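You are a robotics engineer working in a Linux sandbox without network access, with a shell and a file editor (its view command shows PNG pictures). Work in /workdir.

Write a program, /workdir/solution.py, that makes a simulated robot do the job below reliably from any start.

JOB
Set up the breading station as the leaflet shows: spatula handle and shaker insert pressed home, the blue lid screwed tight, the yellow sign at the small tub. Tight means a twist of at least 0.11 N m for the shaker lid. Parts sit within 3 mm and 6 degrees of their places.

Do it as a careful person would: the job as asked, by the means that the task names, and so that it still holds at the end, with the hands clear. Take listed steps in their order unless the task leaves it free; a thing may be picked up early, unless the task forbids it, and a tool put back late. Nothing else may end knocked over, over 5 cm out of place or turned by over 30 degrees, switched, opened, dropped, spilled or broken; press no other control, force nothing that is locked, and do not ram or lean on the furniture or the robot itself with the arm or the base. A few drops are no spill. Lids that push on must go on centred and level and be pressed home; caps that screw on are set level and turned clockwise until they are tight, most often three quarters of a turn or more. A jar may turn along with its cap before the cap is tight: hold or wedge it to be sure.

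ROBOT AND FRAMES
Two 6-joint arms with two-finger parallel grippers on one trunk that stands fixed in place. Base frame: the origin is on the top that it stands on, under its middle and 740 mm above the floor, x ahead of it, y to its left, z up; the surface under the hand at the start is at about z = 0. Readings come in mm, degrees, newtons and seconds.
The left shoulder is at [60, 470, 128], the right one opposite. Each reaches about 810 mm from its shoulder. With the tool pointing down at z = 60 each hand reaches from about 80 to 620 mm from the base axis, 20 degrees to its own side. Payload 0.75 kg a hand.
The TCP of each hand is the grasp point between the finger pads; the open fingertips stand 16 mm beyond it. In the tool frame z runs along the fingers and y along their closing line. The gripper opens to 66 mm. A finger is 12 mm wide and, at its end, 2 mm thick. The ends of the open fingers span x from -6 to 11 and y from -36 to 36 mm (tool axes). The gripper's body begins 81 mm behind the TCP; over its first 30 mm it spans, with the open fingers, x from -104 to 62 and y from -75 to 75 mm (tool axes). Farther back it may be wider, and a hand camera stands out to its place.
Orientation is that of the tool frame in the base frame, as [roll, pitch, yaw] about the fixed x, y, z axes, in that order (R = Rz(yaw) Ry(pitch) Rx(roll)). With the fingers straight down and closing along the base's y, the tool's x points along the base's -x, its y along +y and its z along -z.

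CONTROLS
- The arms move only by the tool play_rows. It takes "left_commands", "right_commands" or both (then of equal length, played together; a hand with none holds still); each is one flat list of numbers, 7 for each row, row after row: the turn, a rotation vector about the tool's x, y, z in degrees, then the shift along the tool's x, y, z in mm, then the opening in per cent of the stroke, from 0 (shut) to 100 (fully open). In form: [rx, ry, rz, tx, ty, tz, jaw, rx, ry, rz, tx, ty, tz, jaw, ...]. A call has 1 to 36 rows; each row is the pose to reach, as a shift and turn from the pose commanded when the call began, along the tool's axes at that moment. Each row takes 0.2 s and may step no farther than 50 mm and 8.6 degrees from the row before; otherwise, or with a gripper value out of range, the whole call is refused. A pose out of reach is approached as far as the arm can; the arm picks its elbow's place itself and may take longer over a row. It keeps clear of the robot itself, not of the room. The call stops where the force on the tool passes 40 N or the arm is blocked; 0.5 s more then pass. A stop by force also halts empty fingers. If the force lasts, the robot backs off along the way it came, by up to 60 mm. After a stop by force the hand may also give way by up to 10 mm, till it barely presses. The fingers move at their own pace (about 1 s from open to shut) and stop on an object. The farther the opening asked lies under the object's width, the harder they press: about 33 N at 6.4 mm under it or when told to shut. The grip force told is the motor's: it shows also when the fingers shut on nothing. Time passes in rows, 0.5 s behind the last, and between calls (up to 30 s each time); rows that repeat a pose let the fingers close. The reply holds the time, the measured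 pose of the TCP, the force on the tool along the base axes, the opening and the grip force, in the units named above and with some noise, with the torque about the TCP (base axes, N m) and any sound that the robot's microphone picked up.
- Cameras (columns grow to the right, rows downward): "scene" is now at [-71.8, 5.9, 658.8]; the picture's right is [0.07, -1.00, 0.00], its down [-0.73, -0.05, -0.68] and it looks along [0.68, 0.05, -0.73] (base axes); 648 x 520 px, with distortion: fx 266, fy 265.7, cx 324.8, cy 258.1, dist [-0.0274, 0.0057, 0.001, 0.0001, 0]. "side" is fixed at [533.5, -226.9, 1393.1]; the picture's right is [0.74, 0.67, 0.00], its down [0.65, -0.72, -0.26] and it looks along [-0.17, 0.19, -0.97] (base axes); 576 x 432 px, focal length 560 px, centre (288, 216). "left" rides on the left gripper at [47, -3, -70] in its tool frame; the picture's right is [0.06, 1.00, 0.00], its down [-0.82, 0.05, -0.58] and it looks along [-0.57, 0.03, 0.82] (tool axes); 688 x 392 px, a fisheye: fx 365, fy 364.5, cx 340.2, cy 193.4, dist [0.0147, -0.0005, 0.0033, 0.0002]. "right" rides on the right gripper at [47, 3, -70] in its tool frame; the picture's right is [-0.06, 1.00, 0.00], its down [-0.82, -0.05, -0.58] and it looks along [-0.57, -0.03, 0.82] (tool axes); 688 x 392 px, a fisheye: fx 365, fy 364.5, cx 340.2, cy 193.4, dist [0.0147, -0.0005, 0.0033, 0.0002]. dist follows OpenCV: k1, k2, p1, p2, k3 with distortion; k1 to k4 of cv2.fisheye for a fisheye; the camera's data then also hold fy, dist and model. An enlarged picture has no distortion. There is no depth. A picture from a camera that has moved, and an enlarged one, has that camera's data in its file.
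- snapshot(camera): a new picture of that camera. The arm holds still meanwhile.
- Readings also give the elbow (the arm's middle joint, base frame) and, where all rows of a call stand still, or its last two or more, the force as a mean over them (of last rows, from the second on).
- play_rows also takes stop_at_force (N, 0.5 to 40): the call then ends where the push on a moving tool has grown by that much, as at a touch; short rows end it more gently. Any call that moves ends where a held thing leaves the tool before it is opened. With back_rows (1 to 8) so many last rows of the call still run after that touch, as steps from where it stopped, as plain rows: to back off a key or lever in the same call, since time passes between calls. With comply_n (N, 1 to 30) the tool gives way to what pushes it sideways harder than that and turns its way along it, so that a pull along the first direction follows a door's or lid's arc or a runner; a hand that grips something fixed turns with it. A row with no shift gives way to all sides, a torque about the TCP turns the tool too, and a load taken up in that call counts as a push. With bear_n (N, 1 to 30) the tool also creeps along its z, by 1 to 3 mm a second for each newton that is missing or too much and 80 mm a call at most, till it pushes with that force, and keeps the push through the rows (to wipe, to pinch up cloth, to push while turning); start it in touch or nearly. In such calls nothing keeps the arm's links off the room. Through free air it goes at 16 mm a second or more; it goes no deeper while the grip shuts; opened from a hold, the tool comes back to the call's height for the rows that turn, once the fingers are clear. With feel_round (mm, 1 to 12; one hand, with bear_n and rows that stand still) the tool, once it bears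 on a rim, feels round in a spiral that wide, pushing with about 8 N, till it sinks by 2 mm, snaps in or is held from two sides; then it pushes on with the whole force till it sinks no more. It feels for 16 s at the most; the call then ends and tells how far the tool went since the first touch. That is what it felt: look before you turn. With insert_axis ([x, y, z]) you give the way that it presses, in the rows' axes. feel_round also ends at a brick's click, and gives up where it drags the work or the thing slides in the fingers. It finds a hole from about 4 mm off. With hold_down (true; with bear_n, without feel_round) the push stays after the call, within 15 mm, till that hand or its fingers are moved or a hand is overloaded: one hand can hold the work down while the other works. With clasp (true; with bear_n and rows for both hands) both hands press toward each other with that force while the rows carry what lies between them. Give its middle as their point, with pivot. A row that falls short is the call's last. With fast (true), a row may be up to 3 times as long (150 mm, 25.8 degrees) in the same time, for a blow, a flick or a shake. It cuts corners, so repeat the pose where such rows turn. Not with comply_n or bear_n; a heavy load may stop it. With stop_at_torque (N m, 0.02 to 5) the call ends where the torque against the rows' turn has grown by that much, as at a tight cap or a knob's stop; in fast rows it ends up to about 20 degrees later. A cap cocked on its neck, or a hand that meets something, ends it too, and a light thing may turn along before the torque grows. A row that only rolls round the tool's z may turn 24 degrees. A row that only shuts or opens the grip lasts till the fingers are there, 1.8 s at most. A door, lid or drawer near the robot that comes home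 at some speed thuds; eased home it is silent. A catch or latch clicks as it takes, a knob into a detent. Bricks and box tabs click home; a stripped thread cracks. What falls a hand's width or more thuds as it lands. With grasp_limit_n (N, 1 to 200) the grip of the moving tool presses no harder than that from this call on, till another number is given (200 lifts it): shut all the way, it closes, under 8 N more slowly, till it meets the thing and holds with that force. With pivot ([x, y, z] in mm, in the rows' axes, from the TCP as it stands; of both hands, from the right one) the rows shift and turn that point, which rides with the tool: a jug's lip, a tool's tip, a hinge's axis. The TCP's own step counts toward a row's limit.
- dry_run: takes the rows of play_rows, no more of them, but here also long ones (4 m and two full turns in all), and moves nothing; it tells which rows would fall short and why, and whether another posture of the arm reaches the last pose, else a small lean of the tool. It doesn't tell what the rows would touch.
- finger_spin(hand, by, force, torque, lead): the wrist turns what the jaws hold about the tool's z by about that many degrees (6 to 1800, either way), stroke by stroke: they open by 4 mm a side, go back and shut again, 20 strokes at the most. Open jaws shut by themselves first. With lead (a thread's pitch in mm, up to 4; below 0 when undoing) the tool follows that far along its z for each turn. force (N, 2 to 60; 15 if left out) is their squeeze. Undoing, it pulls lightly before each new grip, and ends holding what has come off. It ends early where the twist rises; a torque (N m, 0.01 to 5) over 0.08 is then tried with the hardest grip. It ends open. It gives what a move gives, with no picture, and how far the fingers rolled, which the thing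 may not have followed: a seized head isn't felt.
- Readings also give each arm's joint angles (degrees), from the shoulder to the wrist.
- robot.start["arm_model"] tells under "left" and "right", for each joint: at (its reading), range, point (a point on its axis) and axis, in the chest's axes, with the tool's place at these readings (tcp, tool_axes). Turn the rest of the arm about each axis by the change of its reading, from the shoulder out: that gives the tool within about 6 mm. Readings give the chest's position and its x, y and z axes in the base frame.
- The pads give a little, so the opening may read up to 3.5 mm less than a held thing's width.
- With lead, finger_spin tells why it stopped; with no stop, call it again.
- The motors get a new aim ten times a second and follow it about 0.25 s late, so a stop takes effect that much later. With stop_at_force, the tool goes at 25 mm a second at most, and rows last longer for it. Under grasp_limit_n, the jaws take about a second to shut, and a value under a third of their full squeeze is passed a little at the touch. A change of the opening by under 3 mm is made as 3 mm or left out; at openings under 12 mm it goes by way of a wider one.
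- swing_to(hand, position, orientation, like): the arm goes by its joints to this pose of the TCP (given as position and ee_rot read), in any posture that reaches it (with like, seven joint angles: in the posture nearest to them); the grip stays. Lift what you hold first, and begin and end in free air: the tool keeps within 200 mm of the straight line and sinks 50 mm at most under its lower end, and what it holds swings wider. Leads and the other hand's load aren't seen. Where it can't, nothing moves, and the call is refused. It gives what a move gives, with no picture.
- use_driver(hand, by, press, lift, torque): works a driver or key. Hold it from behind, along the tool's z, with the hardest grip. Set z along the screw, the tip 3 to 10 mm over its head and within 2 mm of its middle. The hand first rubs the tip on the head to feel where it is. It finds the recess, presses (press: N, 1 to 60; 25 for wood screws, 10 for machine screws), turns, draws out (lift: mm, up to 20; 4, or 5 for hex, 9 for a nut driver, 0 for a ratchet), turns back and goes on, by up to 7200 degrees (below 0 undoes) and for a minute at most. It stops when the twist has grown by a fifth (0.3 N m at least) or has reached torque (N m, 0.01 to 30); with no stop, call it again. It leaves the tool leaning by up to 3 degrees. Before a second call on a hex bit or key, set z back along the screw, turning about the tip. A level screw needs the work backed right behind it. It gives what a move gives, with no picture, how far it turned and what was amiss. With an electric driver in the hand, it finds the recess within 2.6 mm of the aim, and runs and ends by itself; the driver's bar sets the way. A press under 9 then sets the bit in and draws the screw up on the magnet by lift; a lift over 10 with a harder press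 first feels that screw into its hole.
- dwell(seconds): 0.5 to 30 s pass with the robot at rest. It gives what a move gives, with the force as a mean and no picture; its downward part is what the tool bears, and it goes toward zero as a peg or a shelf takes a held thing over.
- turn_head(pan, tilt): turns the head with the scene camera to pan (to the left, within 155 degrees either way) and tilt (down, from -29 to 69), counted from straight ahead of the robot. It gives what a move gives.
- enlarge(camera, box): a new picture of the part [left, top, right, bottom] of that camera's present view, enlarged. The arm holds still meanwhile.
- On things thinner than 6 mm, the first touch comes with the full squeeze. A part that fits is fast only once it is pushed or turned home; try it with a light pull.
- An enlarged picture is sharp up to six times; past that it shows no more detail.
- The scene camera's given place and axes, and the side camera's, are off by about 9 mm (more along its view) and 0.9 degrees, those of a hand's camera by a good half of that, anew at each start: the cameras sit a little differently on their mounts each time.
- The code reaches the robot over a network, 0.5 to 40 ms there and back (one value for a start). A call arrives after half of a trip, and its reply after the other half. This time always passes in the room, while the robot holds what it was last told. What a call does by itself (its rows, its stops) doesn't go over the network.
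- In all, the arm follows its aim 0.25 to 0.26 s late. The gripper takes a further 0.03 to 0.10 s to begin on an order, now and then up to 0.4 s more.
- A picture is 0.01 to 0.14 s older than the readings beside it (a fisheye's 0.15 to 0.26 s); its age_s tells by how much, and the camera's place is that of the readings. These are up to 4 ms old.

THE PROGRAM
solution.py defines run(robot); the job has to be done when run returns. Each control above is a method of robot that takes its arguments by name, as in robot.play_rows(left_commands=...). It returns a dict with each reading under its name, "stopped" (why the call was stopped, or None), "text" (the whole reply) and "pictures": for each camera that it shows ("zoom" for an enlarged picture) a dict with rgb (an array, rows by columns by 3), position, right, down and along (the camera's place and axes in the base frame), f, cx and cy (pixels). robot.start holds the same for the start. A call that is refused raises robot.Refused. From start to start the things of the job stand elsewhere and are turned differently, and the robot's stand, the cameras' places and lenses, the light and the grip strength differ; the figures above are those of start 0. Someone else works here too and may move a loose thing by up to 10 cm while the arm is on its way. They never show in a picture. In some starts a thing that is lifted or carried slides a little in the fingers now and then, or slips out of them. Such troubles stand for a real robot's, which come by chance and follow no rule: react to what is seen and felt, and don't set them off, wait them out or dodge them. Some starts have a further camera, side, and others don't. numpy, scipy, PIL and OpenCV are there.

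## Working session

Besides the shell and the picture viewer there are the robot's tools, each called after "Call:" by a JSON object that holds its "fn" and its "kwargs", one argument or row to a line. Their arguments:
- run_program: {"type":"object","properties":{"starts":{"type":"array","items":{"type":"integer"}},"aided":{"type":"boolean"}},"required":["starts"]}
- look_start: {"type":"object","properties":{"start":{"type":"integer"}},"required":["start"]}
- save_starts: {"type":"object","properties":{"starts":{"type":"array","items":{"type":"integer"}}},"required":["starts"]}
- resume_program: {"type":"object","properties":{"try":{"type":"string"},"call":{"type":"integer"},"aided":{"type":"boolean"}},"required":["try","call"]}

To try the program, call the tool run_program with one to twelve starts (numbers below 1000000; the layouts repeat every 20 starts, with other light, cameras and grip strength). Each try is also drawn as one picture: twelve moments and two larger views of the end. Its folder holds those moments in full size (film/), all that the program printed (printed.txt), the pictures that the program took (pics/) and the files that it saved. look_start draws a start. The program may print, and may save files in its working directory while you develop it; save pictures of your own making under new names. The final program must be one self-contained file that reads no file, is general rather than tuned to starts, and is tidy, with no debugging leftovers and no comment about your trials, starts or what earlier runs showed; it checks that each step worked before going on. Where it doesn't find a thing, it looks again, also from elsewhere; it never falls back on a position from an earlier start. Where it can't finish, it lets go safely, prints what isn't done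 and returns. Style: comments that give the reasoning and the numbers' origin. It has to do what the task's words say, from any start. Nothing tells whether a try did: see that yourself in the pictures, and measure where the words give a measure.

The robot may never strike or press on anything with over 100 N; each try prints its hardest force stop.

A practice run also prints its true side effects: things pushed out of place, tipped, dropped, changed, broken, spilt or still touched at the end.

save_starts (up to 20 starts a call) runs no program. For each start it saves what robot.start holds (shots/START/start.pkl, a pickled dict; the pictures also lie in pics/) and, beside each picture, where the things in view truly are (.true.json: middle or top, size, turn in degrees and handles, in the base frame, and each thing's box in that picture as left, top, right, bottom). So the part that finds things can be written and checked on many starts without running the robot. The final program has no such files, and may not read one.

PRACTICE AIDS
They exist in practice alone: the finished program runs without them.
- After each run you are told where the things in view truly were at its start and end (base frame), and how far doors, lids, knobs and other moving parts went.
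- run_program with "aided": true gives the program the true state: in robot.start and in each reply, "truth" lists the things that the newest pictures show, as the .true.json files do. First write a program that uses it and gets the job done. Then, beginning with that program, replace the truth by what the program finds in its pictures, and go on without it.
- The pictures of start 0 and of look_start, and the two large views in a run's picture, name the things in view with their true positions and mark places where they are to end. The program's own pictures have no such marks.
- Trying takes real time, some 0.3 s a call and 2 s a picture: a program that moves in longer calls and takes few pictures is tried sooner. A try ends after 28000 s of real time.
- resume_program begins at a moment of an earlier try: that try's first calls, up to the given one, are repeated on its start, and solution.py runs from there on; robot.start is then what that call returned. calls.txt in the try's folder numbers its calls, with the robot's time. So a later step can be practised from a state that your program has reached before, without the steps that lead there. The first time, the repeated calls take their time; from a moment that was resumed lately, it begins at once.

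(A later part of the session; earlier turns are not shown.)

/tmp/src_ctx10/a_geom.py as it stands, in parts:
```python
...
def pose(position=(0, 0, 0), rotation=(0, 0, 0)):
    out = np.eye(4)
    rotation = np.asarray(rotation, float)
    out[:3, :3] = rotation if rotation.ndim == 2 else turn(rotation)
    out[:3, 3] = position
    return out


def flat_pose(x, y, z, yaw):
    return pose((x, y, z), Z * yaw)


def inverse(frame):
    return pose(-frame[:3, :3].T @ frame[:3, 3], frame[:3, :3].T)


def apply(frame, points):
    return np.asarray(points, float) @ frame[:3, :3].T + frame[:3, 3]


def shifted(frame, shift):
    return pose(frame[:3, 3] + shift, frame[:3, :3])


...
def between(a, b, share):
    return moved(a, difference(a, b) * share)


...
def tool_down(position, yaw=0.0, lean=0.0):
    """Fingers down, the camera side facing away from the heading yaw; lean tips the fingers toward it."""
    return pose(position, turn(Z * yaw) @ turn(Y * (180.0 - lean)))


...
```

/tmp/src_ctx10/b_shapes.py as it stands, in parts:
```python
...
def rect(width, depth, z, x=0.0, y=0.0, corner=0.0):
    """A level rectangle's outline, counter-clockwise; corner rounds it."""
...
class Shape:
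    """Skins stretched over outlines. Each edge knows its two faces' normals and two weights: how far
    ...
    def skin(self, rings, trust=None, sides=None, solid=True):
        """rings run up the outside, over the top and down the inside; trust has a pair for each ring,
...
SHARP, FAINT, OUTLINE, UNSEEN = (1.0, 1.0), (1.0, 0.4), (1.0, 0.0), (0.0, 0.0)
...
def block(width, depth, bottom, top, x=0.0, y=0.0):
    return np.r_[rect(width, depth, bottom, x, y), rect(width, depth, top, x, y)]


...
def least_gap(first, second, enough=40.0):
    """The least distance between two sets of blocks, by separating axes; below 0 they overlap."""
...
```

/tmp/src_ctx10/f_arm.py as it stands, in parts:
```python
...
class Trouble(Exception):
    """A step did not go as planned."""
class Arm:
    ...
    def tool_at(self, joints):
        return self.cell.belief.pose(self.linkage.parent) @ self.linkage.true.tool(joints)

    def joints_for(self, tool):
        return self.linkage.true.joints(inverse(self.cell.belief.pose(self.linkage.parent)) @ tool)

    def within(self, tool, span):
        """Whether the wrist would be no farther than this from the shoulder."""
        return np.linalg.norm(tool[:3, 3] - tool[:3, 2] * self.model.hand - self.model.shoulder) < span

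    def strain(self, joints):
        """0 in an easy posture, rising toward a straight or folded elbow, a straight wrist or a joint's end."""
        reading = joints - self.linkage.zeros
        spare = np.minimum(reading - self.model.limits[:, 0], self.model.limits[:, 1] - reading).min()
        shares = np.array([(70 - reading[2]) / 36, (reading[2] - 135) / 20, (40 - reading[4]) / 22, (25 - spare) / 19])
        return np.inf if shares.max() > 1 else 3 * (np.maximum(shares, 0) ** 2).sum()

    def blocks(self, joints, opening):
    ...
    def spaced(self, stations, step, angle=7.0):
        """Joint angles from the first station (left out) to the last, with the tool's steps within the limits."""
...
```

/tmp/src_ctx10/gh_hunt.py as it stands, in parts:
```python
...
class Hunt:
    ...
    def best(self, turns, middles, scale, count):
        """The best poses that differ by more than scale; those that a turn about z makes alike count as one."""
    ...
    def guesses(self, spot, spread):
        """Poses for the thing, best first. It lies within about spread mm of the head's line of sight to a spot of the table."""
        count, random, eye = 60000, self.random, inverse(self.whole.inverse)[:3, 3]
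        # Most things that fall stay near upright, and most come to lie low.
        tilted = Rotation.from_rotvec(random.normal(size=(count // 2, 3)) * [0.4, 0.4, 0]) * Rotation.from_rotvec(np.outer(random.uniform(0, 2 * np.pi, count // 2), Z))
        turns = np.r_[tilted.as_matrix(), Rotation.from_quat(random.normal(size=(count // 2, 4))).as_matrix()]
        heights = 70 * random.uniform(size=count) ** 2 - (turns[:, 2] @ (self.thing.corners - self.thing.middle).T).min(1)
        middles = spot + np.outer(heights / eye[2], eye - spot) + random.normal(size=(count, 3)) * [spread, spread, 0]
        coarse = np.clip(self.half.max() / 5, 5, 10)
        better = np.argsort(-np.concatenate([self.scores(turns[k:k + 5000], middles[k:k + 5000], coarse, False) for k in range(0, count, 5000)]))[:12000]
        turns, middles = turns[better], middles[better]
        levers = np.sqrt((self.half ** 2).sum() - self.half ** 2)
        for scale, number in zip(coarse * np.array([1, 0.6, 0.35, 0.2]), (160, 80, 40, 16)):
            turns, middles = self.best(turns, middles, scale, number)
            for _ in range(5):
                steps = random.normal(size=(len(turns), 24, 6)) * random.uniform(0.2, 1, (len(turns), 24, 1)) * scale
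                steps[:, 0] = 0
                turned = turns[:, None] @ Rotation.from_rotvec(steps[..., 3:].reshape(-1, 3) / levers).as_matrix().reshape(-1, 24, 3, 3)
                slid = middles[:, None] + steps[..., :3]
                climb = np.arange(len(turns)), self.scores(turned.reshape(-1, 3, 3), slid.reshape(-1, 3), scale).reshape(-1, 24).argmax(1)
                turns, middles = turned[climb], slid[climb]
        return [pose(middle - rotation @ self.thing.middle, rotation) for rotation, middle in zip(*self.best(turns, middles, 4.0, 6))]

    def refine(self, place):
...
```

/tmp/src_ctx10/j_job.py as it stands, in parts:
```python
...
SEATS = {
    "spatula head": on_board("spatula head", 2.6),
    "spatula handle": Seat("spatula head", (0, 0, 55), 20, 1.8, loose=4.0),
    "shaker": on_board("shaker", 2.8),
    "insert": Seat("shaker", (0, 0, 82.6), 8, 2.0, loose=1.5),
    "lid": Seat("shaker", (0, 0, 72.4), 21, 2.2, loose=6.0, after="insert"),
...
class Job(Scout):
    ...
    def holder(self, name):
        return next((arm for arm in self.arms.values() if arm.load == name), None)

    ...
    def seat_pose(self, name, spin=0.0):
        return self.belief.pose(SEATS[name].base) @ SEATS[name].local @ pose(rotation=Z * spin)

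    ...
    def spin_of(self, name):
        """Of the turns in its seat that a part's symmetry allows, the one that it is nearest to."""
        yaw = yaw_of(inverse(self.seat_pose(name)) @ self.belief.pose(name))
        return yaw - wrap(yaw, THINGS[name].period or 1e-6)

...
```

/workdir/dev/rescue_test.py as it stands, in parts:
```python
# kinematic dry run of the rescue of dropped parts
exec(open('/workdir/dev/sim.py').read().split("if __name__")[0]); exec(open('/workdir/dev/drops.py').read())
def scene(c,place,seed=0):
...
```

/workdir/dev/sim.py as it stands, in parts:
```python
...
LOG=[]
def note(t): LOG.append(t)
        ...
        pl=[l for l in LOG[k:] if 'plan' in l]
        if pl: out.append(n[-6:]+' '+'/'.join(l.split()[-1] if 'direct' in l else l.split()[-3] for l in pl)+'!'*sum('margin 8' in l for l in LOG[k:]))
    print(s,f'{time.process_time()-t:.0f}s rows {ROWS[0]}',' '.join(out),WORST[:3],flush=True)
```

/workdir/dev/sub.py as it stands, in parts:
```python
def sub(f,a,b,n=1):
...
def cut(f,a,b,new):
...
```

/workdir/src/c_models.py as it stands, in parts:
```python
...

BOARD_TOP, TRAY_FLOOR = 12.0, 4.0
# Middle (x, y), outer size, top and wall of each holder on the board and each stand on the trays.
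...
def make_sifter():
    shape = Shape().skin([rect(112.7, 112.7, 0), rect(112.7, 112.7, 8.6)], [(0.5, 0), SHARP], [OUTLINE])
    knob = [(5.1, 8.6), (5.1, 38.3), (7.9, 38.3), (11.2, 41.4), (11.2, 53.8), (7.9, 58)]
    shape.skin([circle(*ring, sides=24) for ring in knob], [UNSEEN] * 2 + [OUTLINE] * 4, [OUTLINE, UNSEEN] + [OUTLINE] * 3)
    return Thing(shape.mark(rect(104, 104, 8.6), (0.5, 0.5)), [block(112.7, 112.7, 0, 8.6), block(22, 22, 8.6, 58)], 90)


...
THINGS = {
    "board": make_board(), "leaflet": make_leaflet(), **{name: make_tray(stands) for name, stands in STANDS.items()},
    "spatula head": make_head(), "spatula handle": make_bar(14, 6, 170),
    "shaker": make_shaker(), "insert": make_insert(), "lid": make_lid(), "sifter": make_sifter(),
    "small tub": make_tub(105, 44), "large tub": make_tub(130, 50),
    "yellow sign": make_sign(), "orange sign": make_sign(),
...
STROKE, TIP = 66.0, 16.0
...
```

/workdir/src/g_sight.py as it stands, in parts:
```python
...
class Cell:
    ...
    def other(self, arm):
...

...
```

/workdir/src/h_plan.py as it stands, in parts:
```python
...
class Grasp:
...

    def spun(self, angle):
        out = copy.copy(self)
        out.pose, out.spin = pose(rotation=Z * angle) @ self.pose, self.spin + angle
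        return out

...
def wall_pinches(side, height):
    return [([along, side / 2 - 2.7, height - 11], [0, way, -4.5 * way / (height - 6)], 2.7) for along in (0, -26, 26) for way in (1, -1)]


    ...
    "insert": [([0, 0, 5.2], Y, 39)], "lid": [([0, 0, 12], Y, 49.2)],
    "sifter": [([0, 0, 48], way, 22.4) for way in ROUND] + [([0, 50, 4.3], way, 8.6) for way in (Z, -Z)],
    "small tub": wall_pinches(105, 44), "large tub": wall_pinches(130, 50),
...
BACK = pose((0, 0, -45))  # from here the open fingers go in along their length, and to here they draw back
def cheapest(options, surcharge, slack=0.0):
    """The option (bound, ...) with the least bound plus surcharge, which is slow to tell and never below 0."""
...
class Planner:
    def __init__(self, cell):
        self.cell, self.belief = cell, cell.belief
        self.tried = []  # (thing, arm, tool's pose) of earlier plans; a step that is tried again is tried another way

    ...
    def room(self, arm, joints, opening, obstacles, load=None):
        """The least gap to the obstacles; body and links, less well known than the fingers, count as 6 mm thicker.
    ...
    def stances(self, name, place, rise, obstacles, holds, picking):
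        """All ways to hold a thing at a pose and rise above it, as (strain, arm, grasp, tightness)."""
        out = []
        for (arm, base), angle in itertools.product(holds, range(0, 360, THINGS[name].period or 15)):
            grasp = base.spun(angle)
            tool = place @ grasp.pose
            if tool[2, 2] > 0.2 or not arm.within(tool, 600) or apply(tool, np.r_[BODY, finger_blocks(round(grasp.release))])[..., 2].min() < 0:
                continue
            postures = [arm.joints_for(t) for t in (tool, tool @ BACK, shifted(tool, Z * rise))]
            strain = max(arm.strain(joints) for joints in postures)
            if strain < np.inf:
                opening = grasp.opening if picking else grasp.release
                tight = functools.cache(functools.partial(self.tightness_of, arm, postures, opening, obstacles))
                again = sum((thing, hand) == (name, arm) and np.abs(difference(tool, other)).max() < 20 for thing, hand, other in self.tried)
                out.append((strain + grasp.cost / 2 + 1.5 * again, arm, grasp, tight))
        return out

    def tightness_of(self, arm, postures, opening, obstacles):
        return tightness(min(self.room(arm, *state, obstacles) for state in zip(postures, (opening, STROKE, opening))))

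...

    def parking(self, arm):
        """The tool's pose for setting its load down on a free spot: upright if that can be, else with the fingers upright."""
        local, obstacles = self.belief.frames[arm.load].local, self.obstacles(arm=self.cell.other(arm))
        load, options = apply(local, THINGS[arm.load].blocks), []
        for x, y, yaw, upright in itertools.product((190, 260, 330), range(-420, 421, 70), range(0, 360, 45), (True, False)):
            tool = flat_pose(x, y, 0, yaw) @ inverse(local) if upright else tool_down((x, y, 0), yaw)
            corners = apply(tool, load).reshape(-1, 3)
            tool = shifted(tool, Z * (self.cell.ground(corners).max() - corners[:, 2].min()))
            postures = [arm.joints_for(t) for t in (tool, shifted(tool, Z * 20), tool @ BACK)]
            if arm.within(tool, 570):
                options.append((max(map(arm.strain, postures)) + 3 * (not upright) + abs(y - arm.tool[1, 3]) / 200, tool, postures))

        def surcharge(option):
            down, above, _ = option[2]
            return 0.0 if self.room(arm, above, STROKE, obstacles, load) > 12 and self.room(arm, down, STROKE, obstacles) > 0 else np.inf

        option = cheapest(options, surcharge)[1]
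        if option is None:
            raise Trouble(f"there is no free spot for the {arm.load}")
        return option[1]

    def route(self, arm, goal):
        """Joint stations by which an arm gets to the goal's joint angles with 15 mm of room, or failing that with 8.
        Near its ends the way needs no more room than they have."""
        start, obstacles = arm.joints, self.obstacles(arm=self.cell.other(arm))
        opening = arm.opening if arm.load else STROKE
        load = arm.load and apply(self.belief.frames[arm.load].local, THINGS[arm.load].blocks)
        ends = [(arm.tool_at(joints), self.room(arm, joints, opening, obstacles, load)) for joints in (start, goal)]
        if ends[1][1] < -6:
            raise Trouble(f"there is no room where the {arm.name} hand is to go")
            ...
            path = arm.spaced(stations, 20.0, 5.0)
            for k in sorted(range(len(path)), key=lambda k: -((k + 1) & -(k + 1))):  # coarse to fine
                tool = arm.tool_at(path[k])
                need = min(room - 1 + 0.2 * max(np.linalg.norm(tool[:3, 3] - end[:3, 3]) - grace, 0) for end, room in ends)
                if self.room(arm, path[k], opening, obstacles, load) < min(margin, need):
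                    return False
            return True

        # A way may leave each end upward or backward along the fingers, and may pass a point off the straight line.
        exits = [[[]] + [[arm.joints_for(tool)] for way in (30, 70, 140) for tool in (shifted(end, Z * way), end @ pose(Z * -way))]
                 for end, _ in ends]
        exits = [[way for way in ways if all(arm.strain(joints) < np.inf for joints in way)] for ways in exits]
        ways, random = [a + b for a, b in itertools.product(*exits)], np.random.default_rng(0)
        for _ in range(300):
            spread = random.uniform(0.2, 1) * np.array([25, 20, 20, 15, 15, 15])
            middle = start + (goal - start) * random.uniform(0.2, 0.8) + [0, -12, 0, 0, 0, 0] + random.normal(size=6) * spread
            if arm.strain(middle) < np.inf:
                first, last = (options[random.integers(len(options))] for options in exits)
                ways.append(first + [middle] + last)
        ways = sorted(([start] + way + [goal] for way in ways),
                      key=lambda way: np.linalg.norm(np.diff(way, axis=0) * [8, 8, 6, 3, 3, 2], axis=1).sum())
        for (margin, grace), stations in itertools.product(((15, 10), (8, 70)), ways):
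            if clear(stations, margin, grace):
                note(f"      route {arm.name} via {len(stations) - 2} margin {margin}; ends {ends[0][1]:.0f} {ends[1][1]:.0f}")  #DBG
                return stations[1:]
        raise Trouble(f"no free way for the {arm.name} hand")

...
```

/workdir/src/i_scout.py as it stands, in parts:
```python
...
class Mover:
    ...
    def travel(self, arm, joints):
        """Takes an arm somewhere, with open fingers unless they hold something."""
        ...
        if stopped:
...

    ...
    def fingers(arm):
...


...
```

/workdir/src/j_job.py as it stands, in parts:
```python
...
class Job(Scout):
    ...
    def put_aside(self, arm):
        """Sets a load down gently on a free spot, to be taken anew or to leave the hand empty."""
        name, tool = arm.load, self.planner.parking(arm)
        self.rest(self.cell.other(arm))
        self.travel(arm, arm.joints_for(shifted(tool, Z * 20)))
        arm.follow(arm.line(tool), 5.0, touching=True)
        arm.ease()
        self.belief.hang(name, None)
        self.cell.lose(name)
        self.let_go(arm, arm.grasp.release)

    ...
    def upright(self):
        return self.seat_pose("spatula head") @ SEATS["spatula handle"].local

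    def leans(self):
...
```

```bash
cd /workdir && python3 - <<'E'
exec(open('dev/sub.py').read())
sub('src/j_job.py','''        return self.seat_pose("spatula head") @ SEATS["spatula handle"].local
''','''        """The handle's pose with the spatula upright in its holder."""
        head, handle = "spatula head", "spatula handle"
        return self.seat_pose(head, self.spin_of(head)) @ SEATS[handle].local @ pose(rotation=Z * self.spin_of(handle))
''')
sub('src/f_arm.py','''        """0 in an easy posture, rising toward a straight or folded elbow, a straight wrist or a joint's end."""
        reading = joints - self.linkage.zeros
''','''        """0 in an easy posture, rising toward a straight or folded elbow, a straight wrist or a joint's end.
        To keep clear of itself, the robot turns the first joint by at most 65 degrees outward and 76 inward."""
        reading = joints - self.linkage.zeros
        if not -74.5 < reading[0] * np.sign(self.model.shoulder[1]) < 62:
            return np.inf
''')
sub('src/h_plan.py','''    def spun(self, angle):''','''    def swept(self, opening):
        """The room between the thing and the open fingertips; whatever stood there would be pinched along."""
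        sides = (opening + self.width) / 4 * np.array([1, -1])
        return np.array([block(10.4, (opening - self.width) / 2, TIP - 12, TIP, 3.7, side) for side in sides])

    def spun(self, angle):''')
sub('src/h_plan.py','self.tightness_of, arm, postures, opening, obstacles))','self.tightness_of, arm, grasp, postures, opening, obstacles))')
sub('src/h_plan.py','''    def tightness_of(self, arm, postures, opening, obstacles):
''','''    def tightness_of(self, arm, grasp, postures, opening, obstacles):
        if least_gap(apply(arm.tool_at(postures[0]), grasp.swept(opening)), obstacles) < 0:
            return np.inf
''')
sub('src/h_plan.py','''    return [([along, side / 2 - 2.7, height - 11], [0, way, -4.5 * way / (height - 6)], 2.7) for along in (0, -26, 26) for way in (1, -1)]
''','''    """Across a tub's wall, or from its rim to its floor."""
    return [pinch for along in (0, -26, 26) for way in (1, -1) for pinch in (
        ([along, side / 2 - 2.7, height - 11], [0, way, -4.5 * way / (height - 6)], 2.7), ([along, side / 2 - 10, height / 2], Z * way, height))]
''')
cut('src/h_plan.py','    def parking(self','    def route(','''    def parking(self, arm):
        """The tool's pose for setting its load down on a free, level spot: upright if that can be, else with the fingers upright."""
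        thing, local = THINGS[arm.load], self.belief.frames[arm.load].local
        obstacles, options = self.obstacles(arm=self.cell.other(arm)), []
        for x, y, yaw, upright in itertools.product(range(190, 440, 40), range(-440, 441, 40), range(0, 360, 60), (True, False)):
            tool = flat_pose(x, y, 0, yaw) @ inverse(local) if upright else tool_down((x, y, 0), yaw)
            corners = apply(tool @ local, thing.corners)
            ground = self.cell.ground(corners)
            tool = shifted(tool, Z * (ground[0] - corners[:, 2].min()))
            if np.ptp(ground) == 0 and arm.within(tool, 570):
                options.append((arm.strain(arm.joints_for(tool)) + 3 * (not upright) + abs(y - arm.tool[1, 3]) / 200, tool))

        def surcharge(option):
            tool = option[1]
            postures = [arm.joints_for(t) for t in (tool, shifted(tool, Z * 30), tool @ BACK)]
            if max(map(arm.strain, postures)) == np.inf or min(self.room(arm, joints, STROKE, obstacles) for joints in postures) < 0:
                return np.inf
            # Shifted to each side and lifted off the ground, the load tells how much room it has.
            ring = np.r_[np.eye(3)[:2], -np.eye(3)[:2]]
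            load = apply(tool @ local, thing.blocks) + Z * 1.5
            return next((cost for cost, room in ((0, 20), (1.5, 10), (4, 3))
                         if least_gap(np.concatenate([load + side * room for side in ring]), obstacles) > 0), np.inf)

        option = cheapest(options, surcharge)[1]
        if option is None:
            raise Trouble(f"there is no free spot for the {arm.load}")
        return option[1]

''')
sub('src/j_job.py',"self.travel(arm, arm.joints_for(shifted(tool, Z * 20)))","self.travel(arm, arm.joints_for(shifted(tool, Z * 30)))")
cut('src/h_plan.py','        # A way may leave each end','        for (margin, grace), stations','''        def length(way):
            """About the millimetres that the hand goes. A load that slips should not fall far, nor behind the board."""
            way, reach = np.array(way), 0.0
            if load is not None:
                passed = np.array([arm.tool_at(joints)[:3, 3] for joints in np.r_[way, (way[1:] + way[:-1]) / 2]])
                reach = (passed.max(0) - passed[[0, len(way) - 1]].max(0)) @ [3, 0, 3]
            return np.linalg.norm(np.diff(way, axis=0) * [8, 8, 6, 3, 3, 2], axis=1).sum() + reach

        ways = sorted(self.ways(arm, start, goal), key=length)
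''')
sub('src/h_plan.py','''    def route(self''','''    def ways(self, arm, start, goal):
        """Lists of joint stations to choose from. A way may leave each end upward or backward along the fingers. Between,
        it may pass a point off the joints' straight line, or the hand may go in a bow toward the trunk."""
        exits = [[[joints]] + [[joints, arm.joints_for(tool)] for way in (30, 70, 140) for tool in (shifted(end, Z * way), end @ pose(Z * -way))]
                 for joints, end in ((joints, arm.tool_at(joints)) for joints in (start, goal))]
        exits = [[way for way in ways if all(arm.strain(joints) < np.inf for joints in way[1:])] for ways in exits]
        out = [first + last[::-1] for first, last in itertools.product(*exits)]
        for count in range(450 if arm.load else 300):
            first, last = (ways[self.random.integers(len(ways))] for ways in exits)
            if count < 300:
                spread = self.random.uniform(0.2, 1) * np.array([25, 20, 20, 15, 15, 15])
                middles = [start + (goal - start) * self.random.uniform(0.2, 0.8) + [0, -12, 0, 0, 0, 0] + self.random.normal(size=6) * spread]
            else:
                bow, ends = self.random.uniform(size=3) * [-170, 0, 70], [arm.tool_at(way[-1]) for way in (first, last)]
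                middles = [arm.joints_for(pose(between(*ends, share)[:3, 3] + bow * np.sin(np.pi * share),
                                               arm.tool_at(first[-1] + (last[-1] - first[-1]) * share)[:3, :3])) for share in (0.25, 0.5, 0.75)]
            if all(arm.strain(joints) < np.inf for joints in middles):
                out.append(first + middles + last[::-1])
        return out

    def route(self''')
sub('src/h_plan.py','''        self.cell, self.belief = cell, cell.belief
        self.tried''','''        self.cell, self.belief, self.random = cell, cell.belief, np.random.default_rng(0)
        self.tried''')
sub('src/h_plan.py','''note(f"      route {arm.name} via {len(stations) - 2} margin {margin}; ends {ends[0][1]:.0f} {ends[1][1]:.0f}")''','''note(f"      route {arm.name} via {len(stations) - 2} margin {margin}; ends {ends[0][1]:.0f} {ends[1][1]:.0f} {arm.load} top {np.array([arm.tool_at(j)[:3, 3] for j in arm.spaced(stations, 40)]).max(0)[[0, 2]].round()}")''')
sub('src/gh_hunt.py','''        return [pose(middle - rotation @ self.thing.middle, rotation) for rotation, middle in zip(*self.best(turns, middles, 4.0, 6))]
''','''        out = [pose(middle - rotation @ self.thing.middle, rotation) for rotation, middle in zip(*self.best(turns, middles, 4.0, 6))]
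        # The sifter's plate makes most of its outline and fits as well with the knob on its other face.
        return out + [place @ pose(Z * SIFTER_PLATE, X * 180) for place in out[:3] if self.name == "sifter"]
''')
sub('src/c_models.py','''    shape = Shape().skin([rect(112.7, 112.7, 0), rect(112.7, 112.7, 8.6)], [(0.5, 0), SHARP], [OUTLINE])
    knob = [(5.1, 8.6),''','''    top = SIFTER_PLATE
    shape = Shape().skin([rect(112.7, 112.7, 0), rect(112.7, 112.7, top)], [(0.5, 0), SHARP], [OUTLINE])
    knob = [(5.1, top),''')
sub('src/c_models.py','rect(104, 104, 8.6), (0.5, 0.5)), [block(112.7, 112.7, 0, 8.6), block(22, 22, 8.6, 58)], 90)','rect(104, 104, top), (0.5, 0.5)), [block(112.7, 112.7, 0, top), block(22, 22, top, 58)], 90)')
sub('src/c_models.py','BOARD_TOP, TRAY_FLOOR = 12.0, 4.0','BOARD_TOP, TRAY_FLOOR, SIFTER_PLATE = 12.0, 4.0, 8.6')
sub('src/h_plan.py','([0, 50, 4.3], way, 8.6)','([0, 50, SIFTER_PLATE / 2], way, SIFTER_PLATE)')
sub('dev/sim.py',"out.append(n[-6:]+' '+","out.append(n[-6:]+' '+''.join(l.split(' top ')[1].replace('.','').replace(' ',',') for l in LOG[k:] if n+' top' in l)+")
E
(python3 dev/sim.py 0 1 2 3 4 5 6 7 8 9 > /tmp/s1.txt 2>&1 & python3 dev/sim.py 10 11 12 13 14 15 16 17 18 19 > /tmp/s2.txt 2>&1; wait); cat /tmp/s1.txt /tmp/s2.txt | cut -c1-330
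```

```text
Still running in the background as job /tmp/bash_jobs.1000/7c76321777f8 (pid 11586).
```

```bash
cd /workdir && cat /tmp/bash_jobs.1000/7c76321777f8/stdout | tail -50; cat /tmp/bash_jobs.1000/7c76321777f8/stderr | tail; echo; cat /tmp/s1.txt | cut -c1-220 | tail -40; echo; cat /tmp/s2.txt | cut -c1-220 | tail -40
```

```text
0 63s rows 1390 a head [372,180][457,143]inf/3.7 handle [484,216][457,165]5.1/4.3 insert 0.3 lid 3.8 ll tub 1.7 [large tub: the small tub did not go in] ge tub 0.0 [sifter: the small tub did not go in] sifter 1.5 [yellow sign: the small tub did not go in] w sign 3.0 [orange sign: the small tub did not go in] e sign 4.0/inf []
1 80s rows 1397 a head [360,164][457,143]inf/3.7 handle [464,219][457,165]5.3/4.3 insert 0.4 lid 3.9 ll tub 1.8 [large tub: the small tub did not go in] ge tub 0.0 [sifter: the small tub did not go in] sifter 1.5 [yellow sign: the small tub did not go in] w sign 3.0 [orange sign: the small tub did not go in] e sign 4.0/inf []
2 67s rows 1350 a head [387,164][457,143]inf/3.7 handle [479,216][457,165]5.0/4.3 insert 0.4 lid 3.9 ll tub 1.8 [large tub: the small tub did not go in] ge tub 0.1 [sifter: the small tub did not go in] sifter 1.5 [yellow sign: the small tub did not go in] w sign 3.0 [orange sign: the small tub did not go in] e sign 4.0/inf []
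3 81s rows 1389 a head [325,164][407,143]inf/3.7 handle [428,219][408,169]6.2/4.3 insert 0.3 lid 3.8 ll tub 2.4 [large tub: the small tub did not go in] ge tub 0.1 [sifter: the small tub did not go in] sifter 1.5 [yellow sign: the small tub did not go in] w sign 3.0 [orange sign: the small tub did not go in] e sign 4.0/inf! []
4 62s rows 1372 a head [337,164][457,143]inf/3.7 handle [458,216][457,165]4.9/4.3 insert 0.3 lid 3.8 ll tub 2.4 [large tub: the small tub did not go in] ge tub 0.0 [sifter: the small tub did not go in] sifter 1.5 [yellow sign: the small tub did not go in] w sign 3.0 [orange sign: the small tub did not go in] e sign 4.0/inf []
5 60s rows 1353 a head [352,164][457,143]inf/3.7 handle [473,216][457,165]5.4/4.3 insert 0.4 lid 3.9 ll tub 1.8 [large tub: the small tub did not go in] ge tub 0.0 [sifter: the small tub did not go in] sifter 1.5 [yellow sign: the small tub did not go in] w sign 3.0 [orange sign: the small tub did not go in] e sign 4.0/inf []
6 62s rows 1388 a head [347,201][457,143]inf/3.7 handle [473,216][457,165]4.9/4.3 insert 0.4 lid 3.9 ll tub 1.8 [large tub: the small tub did not go in] ge tub 0.3 [sifter: the small tub did not go in] sifter 1.8 [yellow sign: the small tub did not go in] w sign 3.3 [orange sign: the small tub did not go in] e sign 4.0/inf []
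7 76s rows 1379 a head [350,201][457,143]inf/3.7 handle [475,216][457,165]4.8/4.3 insert 0.3 lid 3.8 ll tub 1.7 [large tub: the small tub did not go in] ge tub 0.0 [sifter: the small tub did not go in] sifter 1.5 [yellow sign: the small tub did not go in] w sign 3.0 [orange sign: the small tub did not go in] e sign 4.0/inf []
8 56s rows 1370 a head [363,164][457,143]inf/3.7 handle [467,216][457,165]5.3/4.3 insert 0.4 lid 3.9 ll tub 1.9 [large tub: the small tub did not go in] ge tub 0.1 [sifter: the small tub did not go in] sifter 1.5 [yellow sign: the small tub did not go in] w sign 3.0 [orange sign: the small tub did not go in] e sign 4.0/inf []
9 37s rows 1232 a head [459,198]0.8 handle [475,179]1.5 insert 0.1 lid 2.1 ll tub 1.0 [large tub: the small tub did not go in] ge tub 0.5 [sifter: the small tub did not go in] sifter 1.5 [yellow sign: the small tub did not go in] w sign 3.0 [orange sign: the small tub did not go in] e sign 4.5/inf []
10 71s rows 1417 a head [333,201][457,143]inf/3.7 handle [459,226][457,165]inf/4.3 insert 1.2 lid 4.8/inf ll tub 3.0 [large tub: the small tub did not go in] ge tub 0.0 [sifter: the small tub did not go in] sifter 1.5 [yellow sign: the small tub did not go in] w sign 3.0 [orange sign: the small tub did not go in] e sign 4.0/inf 
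11 42s rows 1227 a head [459,198]0.8 handle [475,179]1.6 insert 0.1 lid 2.1 ll tub 1.0 [large tub: the small tub did not go in] ge tub 0.3 [sifter: the small tub did not go in] sifter 1.6 [yellow sign: the small tub did not go in] w sign 3.1 [orange sign: the small tub did not go in] e sign 4.6/inf []
12 67s rows 1378 a head [372,201][457,143]inf/3.7 handle [492,216][457,165]inf/4.3 insert 1.1 lid 5.2/inf ll tub 3.0 [large tub: the small tub did not go in] ge tub 0.0 [sifter: the small tub did not go in] sifter 1.5 [yellow sign: the small tub did not go in] w sign 3.0 [orange sign: the small tub did not go in] e sign 4.0/inf 
13 44s rows 1234 a head [464,216]1.6 handle [488,183]2.2 insert 0.2 lid 3.0 ll tub 1.9 [large tub: the small tub did not go in] ge tub 0.1 [sifter: the small tub did not go in] sifter 1.5 [yellow sign: the small tub did not go in] w sign 3.0 [orange sign: the small tub did not go in] e sign 4.0/inf []
14 61s rows 1368 a head [391,164][457,143]inf/3.7 handle [485,216][457,165]5.3/4.3 insert 0.4 lid 4.0 ll tub 1.8 [large tub: the small tub did not go in] ge tub 0.1 [sifter: the small tub did not go in] sifter 1.5 [yellow sign: the small tub did not go in] w sign 3.0 [orange sign: the small tub did not go in] e sign 4.0/inf []
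15 45s rows 1261 a head [464,216]1.5 handle [483,183]2.3 insert 0.2 lid 2.9 ll tub 1.3 [large tub: the small tub did not go in] ge tub 0.0 [sifter: the small tub did not go in] sifter 1.5 [yellow sign: the small tub did not go in] w sign 3.0 [orange sign: the small tub did not go in] e sign 4.0/inf []
16 68s rows 1365 a head [408,164][457,143]inf/3.7 handle [503,216][457,165]5.7/4.3 insert 0.3 lid 3.8 ll tub 1.7 [large tub: the small tub did not go in] ge tub 0.0 [sifter: the small tub did not go in] sifter 1.5 [yellow sign: the small tub did not go in] w sign 3.0 [orange sign: the small tub did not go in] e sign 4.0/inf []
17 52s rows 1336 a head [424,168]0.3 handle [483,185]1.2 insert 0.0 lid 1.2 ll tub 0.1 [large tub: the small tub did not go in] ge tub 0.1 [sifter: the small tub did not go in] sifter 1.5 [yellow sign: the small tub did not go in] w sign 3.0 [orange sign: the small tub did not go in] e sign 4.0/inf []
18 66s rows 1423 a head [378,164][457,143]inf/3.7 handle [478,227][457,165]inf/4.3 insert 1.3 lid 4.2/inf ll tub 3.1 [large tub: the small tub did not go in] ge tub 0.0 [sifter: the small tub did not go in] sifter 1.5 [yellow sign: the small tub did not go in] w sign 3.0 [orange sign: the small tub did not go in] e sign 4.0/inf 
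19 65s rows 1418 a head [330,186][457,143]inf/3.7 handle [469,216][457,165]inf/4.3 insert 1.2 lid 4.1/inf ll tub 3.0 [large tub: the small tub did not go in] ge tub 0.0 [sifter: the small tub did not go in] sifter 1.5 [yellow sign: the small tub did not go in] w sign 3.0 [orange sign: the small tub did not go in] e sign 4.0/inf 

0 63s rows 1390 a head [372,180][457,143]inf/3.7 handle [484,216][457,165]5.1/4.3 insert 0.3 lid 3.8 ll tub 1.7 [large tub: the small tub did not go in] ge tub 0.0 [sifter: the small tub did not go in] sifter 1.5 [yellow
1 80s rows 1397 a head [360,164][457,143]inf/3.7 handle [464,219][457,165]5.3/4.3 insert 0.4 lid 3.9 ll tub 1.8 [large tub: the small tub did not go in] ge tub 0.0 [sifter: the small tub did not go in] sifter 1.5 [yellow
2 67s rows 1350 a head [387,164][457,143]inf/3.7 handle [479,216][457,165]5.0/4.3 insert 0.4 lid 3.9 ll tub 1.8 [large tub: the small tub did not go in] ge tub 0.1 [sifter: the small tub did not go in] sifter 1.5 [yellow
3 81s rows 1389 a head [325,164][407,143]inf/3.7 handle [428,219][408,169]6.2/4.3 insert 0.3 lid 3.8 ll tub 2.4 [large tub: the small tub did not go in] ge tub 0.1 [sifter: the small tub did not go in] sifter 1.5 [yellow
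4 62s rows 1372 a head [337,164][457,143]inf/3.7 handle [458,216][457,165]4.9/4.3 insert 0.3 lid 3.8 ll tub 2.4 [large tub: the small tub did not go in] ge tub 0.0 [sifter: the small tub did not go in] sifter 1.5 [yellow
5 60s rows 1353 a head [352,164][457,143]inf/3.7 handle [473,216][457,165]5.4/4.3 insert 0.4 lid 3.9 ll tub 1.8 [large tub: the small tub did not go in] ge tub 0.0 [sifter: the small tub did not go in] sifter 1.5 [yellow
6 62s rows 1388 a head [347,201][457,143]inf/3.7 handle [473,216][457,165]4.9/4.3 insert 0.4 lid 3.9 ll tub 1.8 [large tub: the small tub did not go in] ge tub 0.3 [sifter: the small tub did not go in] sifter 1.8 [yellow
7 76s rows 1379 a head [350,201][457,143]inf/3.7 handle [475,216][457,165]4.8/4.3 insert 0.3 lid 3.8 ll tub 1.7 [large tub: the small tub did not go in] ge tub 0.0 [sifter: the small tub did not go in] sifter 1.5 [yellow
8 56s rows 1370 a head [363,164][457,143]inf/3.7 handle [467,216][457,165]5.3/4.3 insert 0.4 lid 3.9 ll tub 1.9 [large tub: the small tub did not go in] ge tub 0.1 [sifter: the small tub did not go in] sifter 1.5 [yellow
9 37s rows 1232 a head [459,198]0.8 handle [475,179]1.5 insert 0.1 lid 2.1 ll tub 1.0 [large tub: the small tub did not go in] ge tub 0.5 [sifter: the small tub did not go in] sifter 1.5 [yellow sign: the small tub did n

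10 71s rows 1417 a head [333,201][457,143]inf/3.7 handle [459,226][457,165]inf/4.3 insert 1.2 lid 4.8/inf ll tub 3.0 [large tub: the small tub did not go in] ge tub 0.0 [sifter: the small tub did not go in] sifter 1.5 [y
11 42s rows 1227 a head [459,198]0.8 handle [475,179]1.6 insert 0.1 lid 2.1 ll tub 1.0 [large tub: the small tub did not go in] ge tub 0.3 [sifter: the small tub did not go in] sifter 1.6 [yellow sign: the small tub did 
12 67s rows 1378 a head [372,201][457,143]inf/3.7 handle [492,216][457,165]inf/4.3 insert 1.1 lid 5.2/inf ll tub 3.0 [large tub: the small tub did not go in] ge tub 0.0 [sifter: the small tub did not go in] sifter 1.5 [y
13 44s rows 1234 a head [464,216]1.6 handle [488,183]2.2 insert 0.2 lid 3.0 ll tub 1.9 [large tub: the small tub did not go in] ge tub 0.1 [sifter: the small tub did not go in] sifter 1.5 [yellow sign: the small tub did 
14 61s rows 1368 a head [391,164][457,143]inf/3.7 handle [485,216][457,165]5.3/4.3 insert 0.4 lid 4.0 ll tub 1.8 [large tub: the small tub did not go in] ge tub 0.1 [sifter: the small tub did not go in] sifter 1.5 [yello
15 45s rows 1261 a head [464,216]1.5 handle [483,183]2.3 insert 0.2 lid 2.9 ll tub 1.3 [large tub: the small tub did not go in] ge tub 0.0 [sifter: the small tub did not go in] sifter 1.5 [yellow sign: the small tub did 
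16 68s rows 1365 a head [408,164][457,143]inf/3.7 handle [503,216][457,165]5.7/4.3 insert 0.3 lid 3.8 ll tub 1.7 [large tub: the small tub did not go in] ge tub 0.0 [sifter: the small tub did not go in] sifter 1.5 [yello
17 52s rows 1336 a head [424,168]0.3 handle [483,185]1.2 insert 0.0 lid 1.2 ll tub 0.1 [large tub: the small tub did not go in] ge tub 0.1 [sifter: the small tub did not go in] sifter 1.5 [yellow sign: the small tub did 
18 66s rows 1423 a head [378,164][457,143]inf/3.7 handle [478,227][457,165]inf/4.3 insert 1.3 lid 4.2/inf ll tub 3.1 [large tub: the small tub did not go in] ge tub 0.0 [sifter: the small tub did not go in] sifter 1.5 [y
19 65s rows 1418 a head [330,186][457,143]inf/3.7 handle [469,216][457,165]inf/4.3 insert 1.2 lid 4.1/inf ll tub 3.0 [large tub: the small tub did not go in] ge tub 0.0 [sifter: the small tub did not go in] sifter 1.5 [y
```

```bash
cd /workdir; wc -l src/*; cat dev/build.sh; cat dev/sim.py
```

```text
   158 src/a_geom.py
   111 src/b_shapes.py
   179 src/c_models.py
   297 src/d_vision.py
   125 src/e_belief.py
   185 src/f_arm.py
   253 src/g_sight.py
   148 src/gh_hunt.py
   431 src/h_plan.py
   273 src/i_scout.py
   563 src/j_job.py
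  2723 total
#!/bin/bash
# build.sh [experiment.py] -> development solution.py ; build.sh final -> clean one
cd /workdir
if [ "$1" = final ]; then cat src/*.py | grep -v '#DBG$' > solution.py
else (echo 'import os as _o; _o.environ["OMP_NUM_THREADS"]=_o.environ["OPENBLAS_NUM_THREADS"]="1"'; cat src/*.py dev/hooks.py $1; echo 'cv2.setNumThreads(1)') > solution.py; fi
python3 -c "import ast;ast.parse(open('solution.py').read())" && wc -l solution.py
# kinematic dry run of the job over layouts: no vision, no physics
exec(open('/workdir/dev/lib.py').read()); exec(open('/workdir/dev/hooks.py').read()); os.makedirs('/tmp/w',exist_ok=True); os.chdir('/tmp/w')
class Fake:
    def __init__(s,st): s.start=st; s.Refused=KeyError; s.calls=0
ROWS=[0]; WORST=[]
def follow(self, stations, step=40.0, touching=False, **o):
    ROWS[0]+=len(self.spaced([self.joints]+list(stations),step,min(7.0,step/2)))+3
    bad=[j for j in stations if self.strain(j)==np.inf]
    if bad: WORST.append(f'strain {self.name} {bad[0].round()}')
    self.linkage.reading=stations[-1]-self.linkage.zeros; self.opening=self.jaw if self.jaw or not self.load else self.opening
Arm.follow=follow; Arm.settle_at=lambda *a,**k:None; Arm.ease=lambda s:None
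def bear(s,*a,**k): s.cell.sounds='snap'
Arm.bear=bear
def grip(s,o,**k): s.jaw=s.opening=o
Arm.grip=grip
def close_on(s,arm,name,grasp,goal): arm.jaw=0; arm.opening=grasp.width-1
Job.screw=lambda s:s.fast.add("lid")
Job.close_on=close_on
Cell.look=lambda s,c,names,around=None:{n:True for n in names}
Scout.track=lambda s,n:True; Cell.lose=lambda s,n:None; Scout.survey=lambda s,**k:s.rest(*s.arms.values()); Cell.call=lambda *a,**k:{}
Job.leans=lambda s:s.straightenings<1+("orange sign" in s.seated)
def checkpoint(*a,**k): pass
def note_state(*a,**k): pass
LOG=[]
def note(t): LOG.append(t)
def show(arm,g,T):
    t=T@g.pose; return f"{arm.name[0]} w{g.width:.0f} z{apply(g.pose,g.pad)[2]:.0f} L{np.degrees(np.arccos(-t[2,2])):.0f}"
def setup(s,seed=0):
    job=Job(Fake(pickle.load(open(f'/workdir/shots/{s%20}/start.pkl','rb')))); b=job.belief
    tr=truth_of(s); tr.setdefault('leaflet',flat_pose(623,-33,0,-90))
    rnd=np.random.default_rng(s+100*seed)
    for n,T in tr.items(): b.put(n,Frame(None,T),np.eye(6)*.01)
    for t,ns in CARGO.items():
        for n in ns: b.hang(n,t)
    for a in job.arms.values(): a.linkage.zeros=rnd.normal(size=6)*[1,1,1,2.3,1.2,2.3]
    b.assume=lambda *a:None
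    job.clear_view(); return job
if __name__=='__main__':
  for s in [int(a) for a in sys.argv[1:]]:
    job=setup(s); ROWS[0]=0; t=time.process_time(); LOG.clear(); WORST.clear(); out=[]
    for a in job.arms.values():
        try: job.calibrate(a); job.rest(a)
        except Trouble as e: out.append(f'CAL {e}')
    for n in SEATS:
        k=len(LOG)
        try: job.step()
        except Trouble as e:
            out.append(f'[{n}: {e}]')
            if job.holder(n): job.belief.put(n,Frame(SEATS[n].base,SEATS[n].local),np.eye(6)); job.seated.add(n)
        pl=[l for l in LOG[k:] if 'plan' in l]
        if pl: out.append(n[-6:]+' '+''.join(l.split(' top ')[1].replace('.','').replace(' ',',') for l in LOG[k:] if n+' top' in l)+'/'.join(l.split()[-1] if 'direct' in l else l.split()[-3] for l in pl)+'!'*sum('margin 8' in l for l in LOG[k:]))
    print(s,f'{time.process_time()-t:.0f}s rows {ROWS[0]}',' '.join(out),WORST[:3],flush=True)
```

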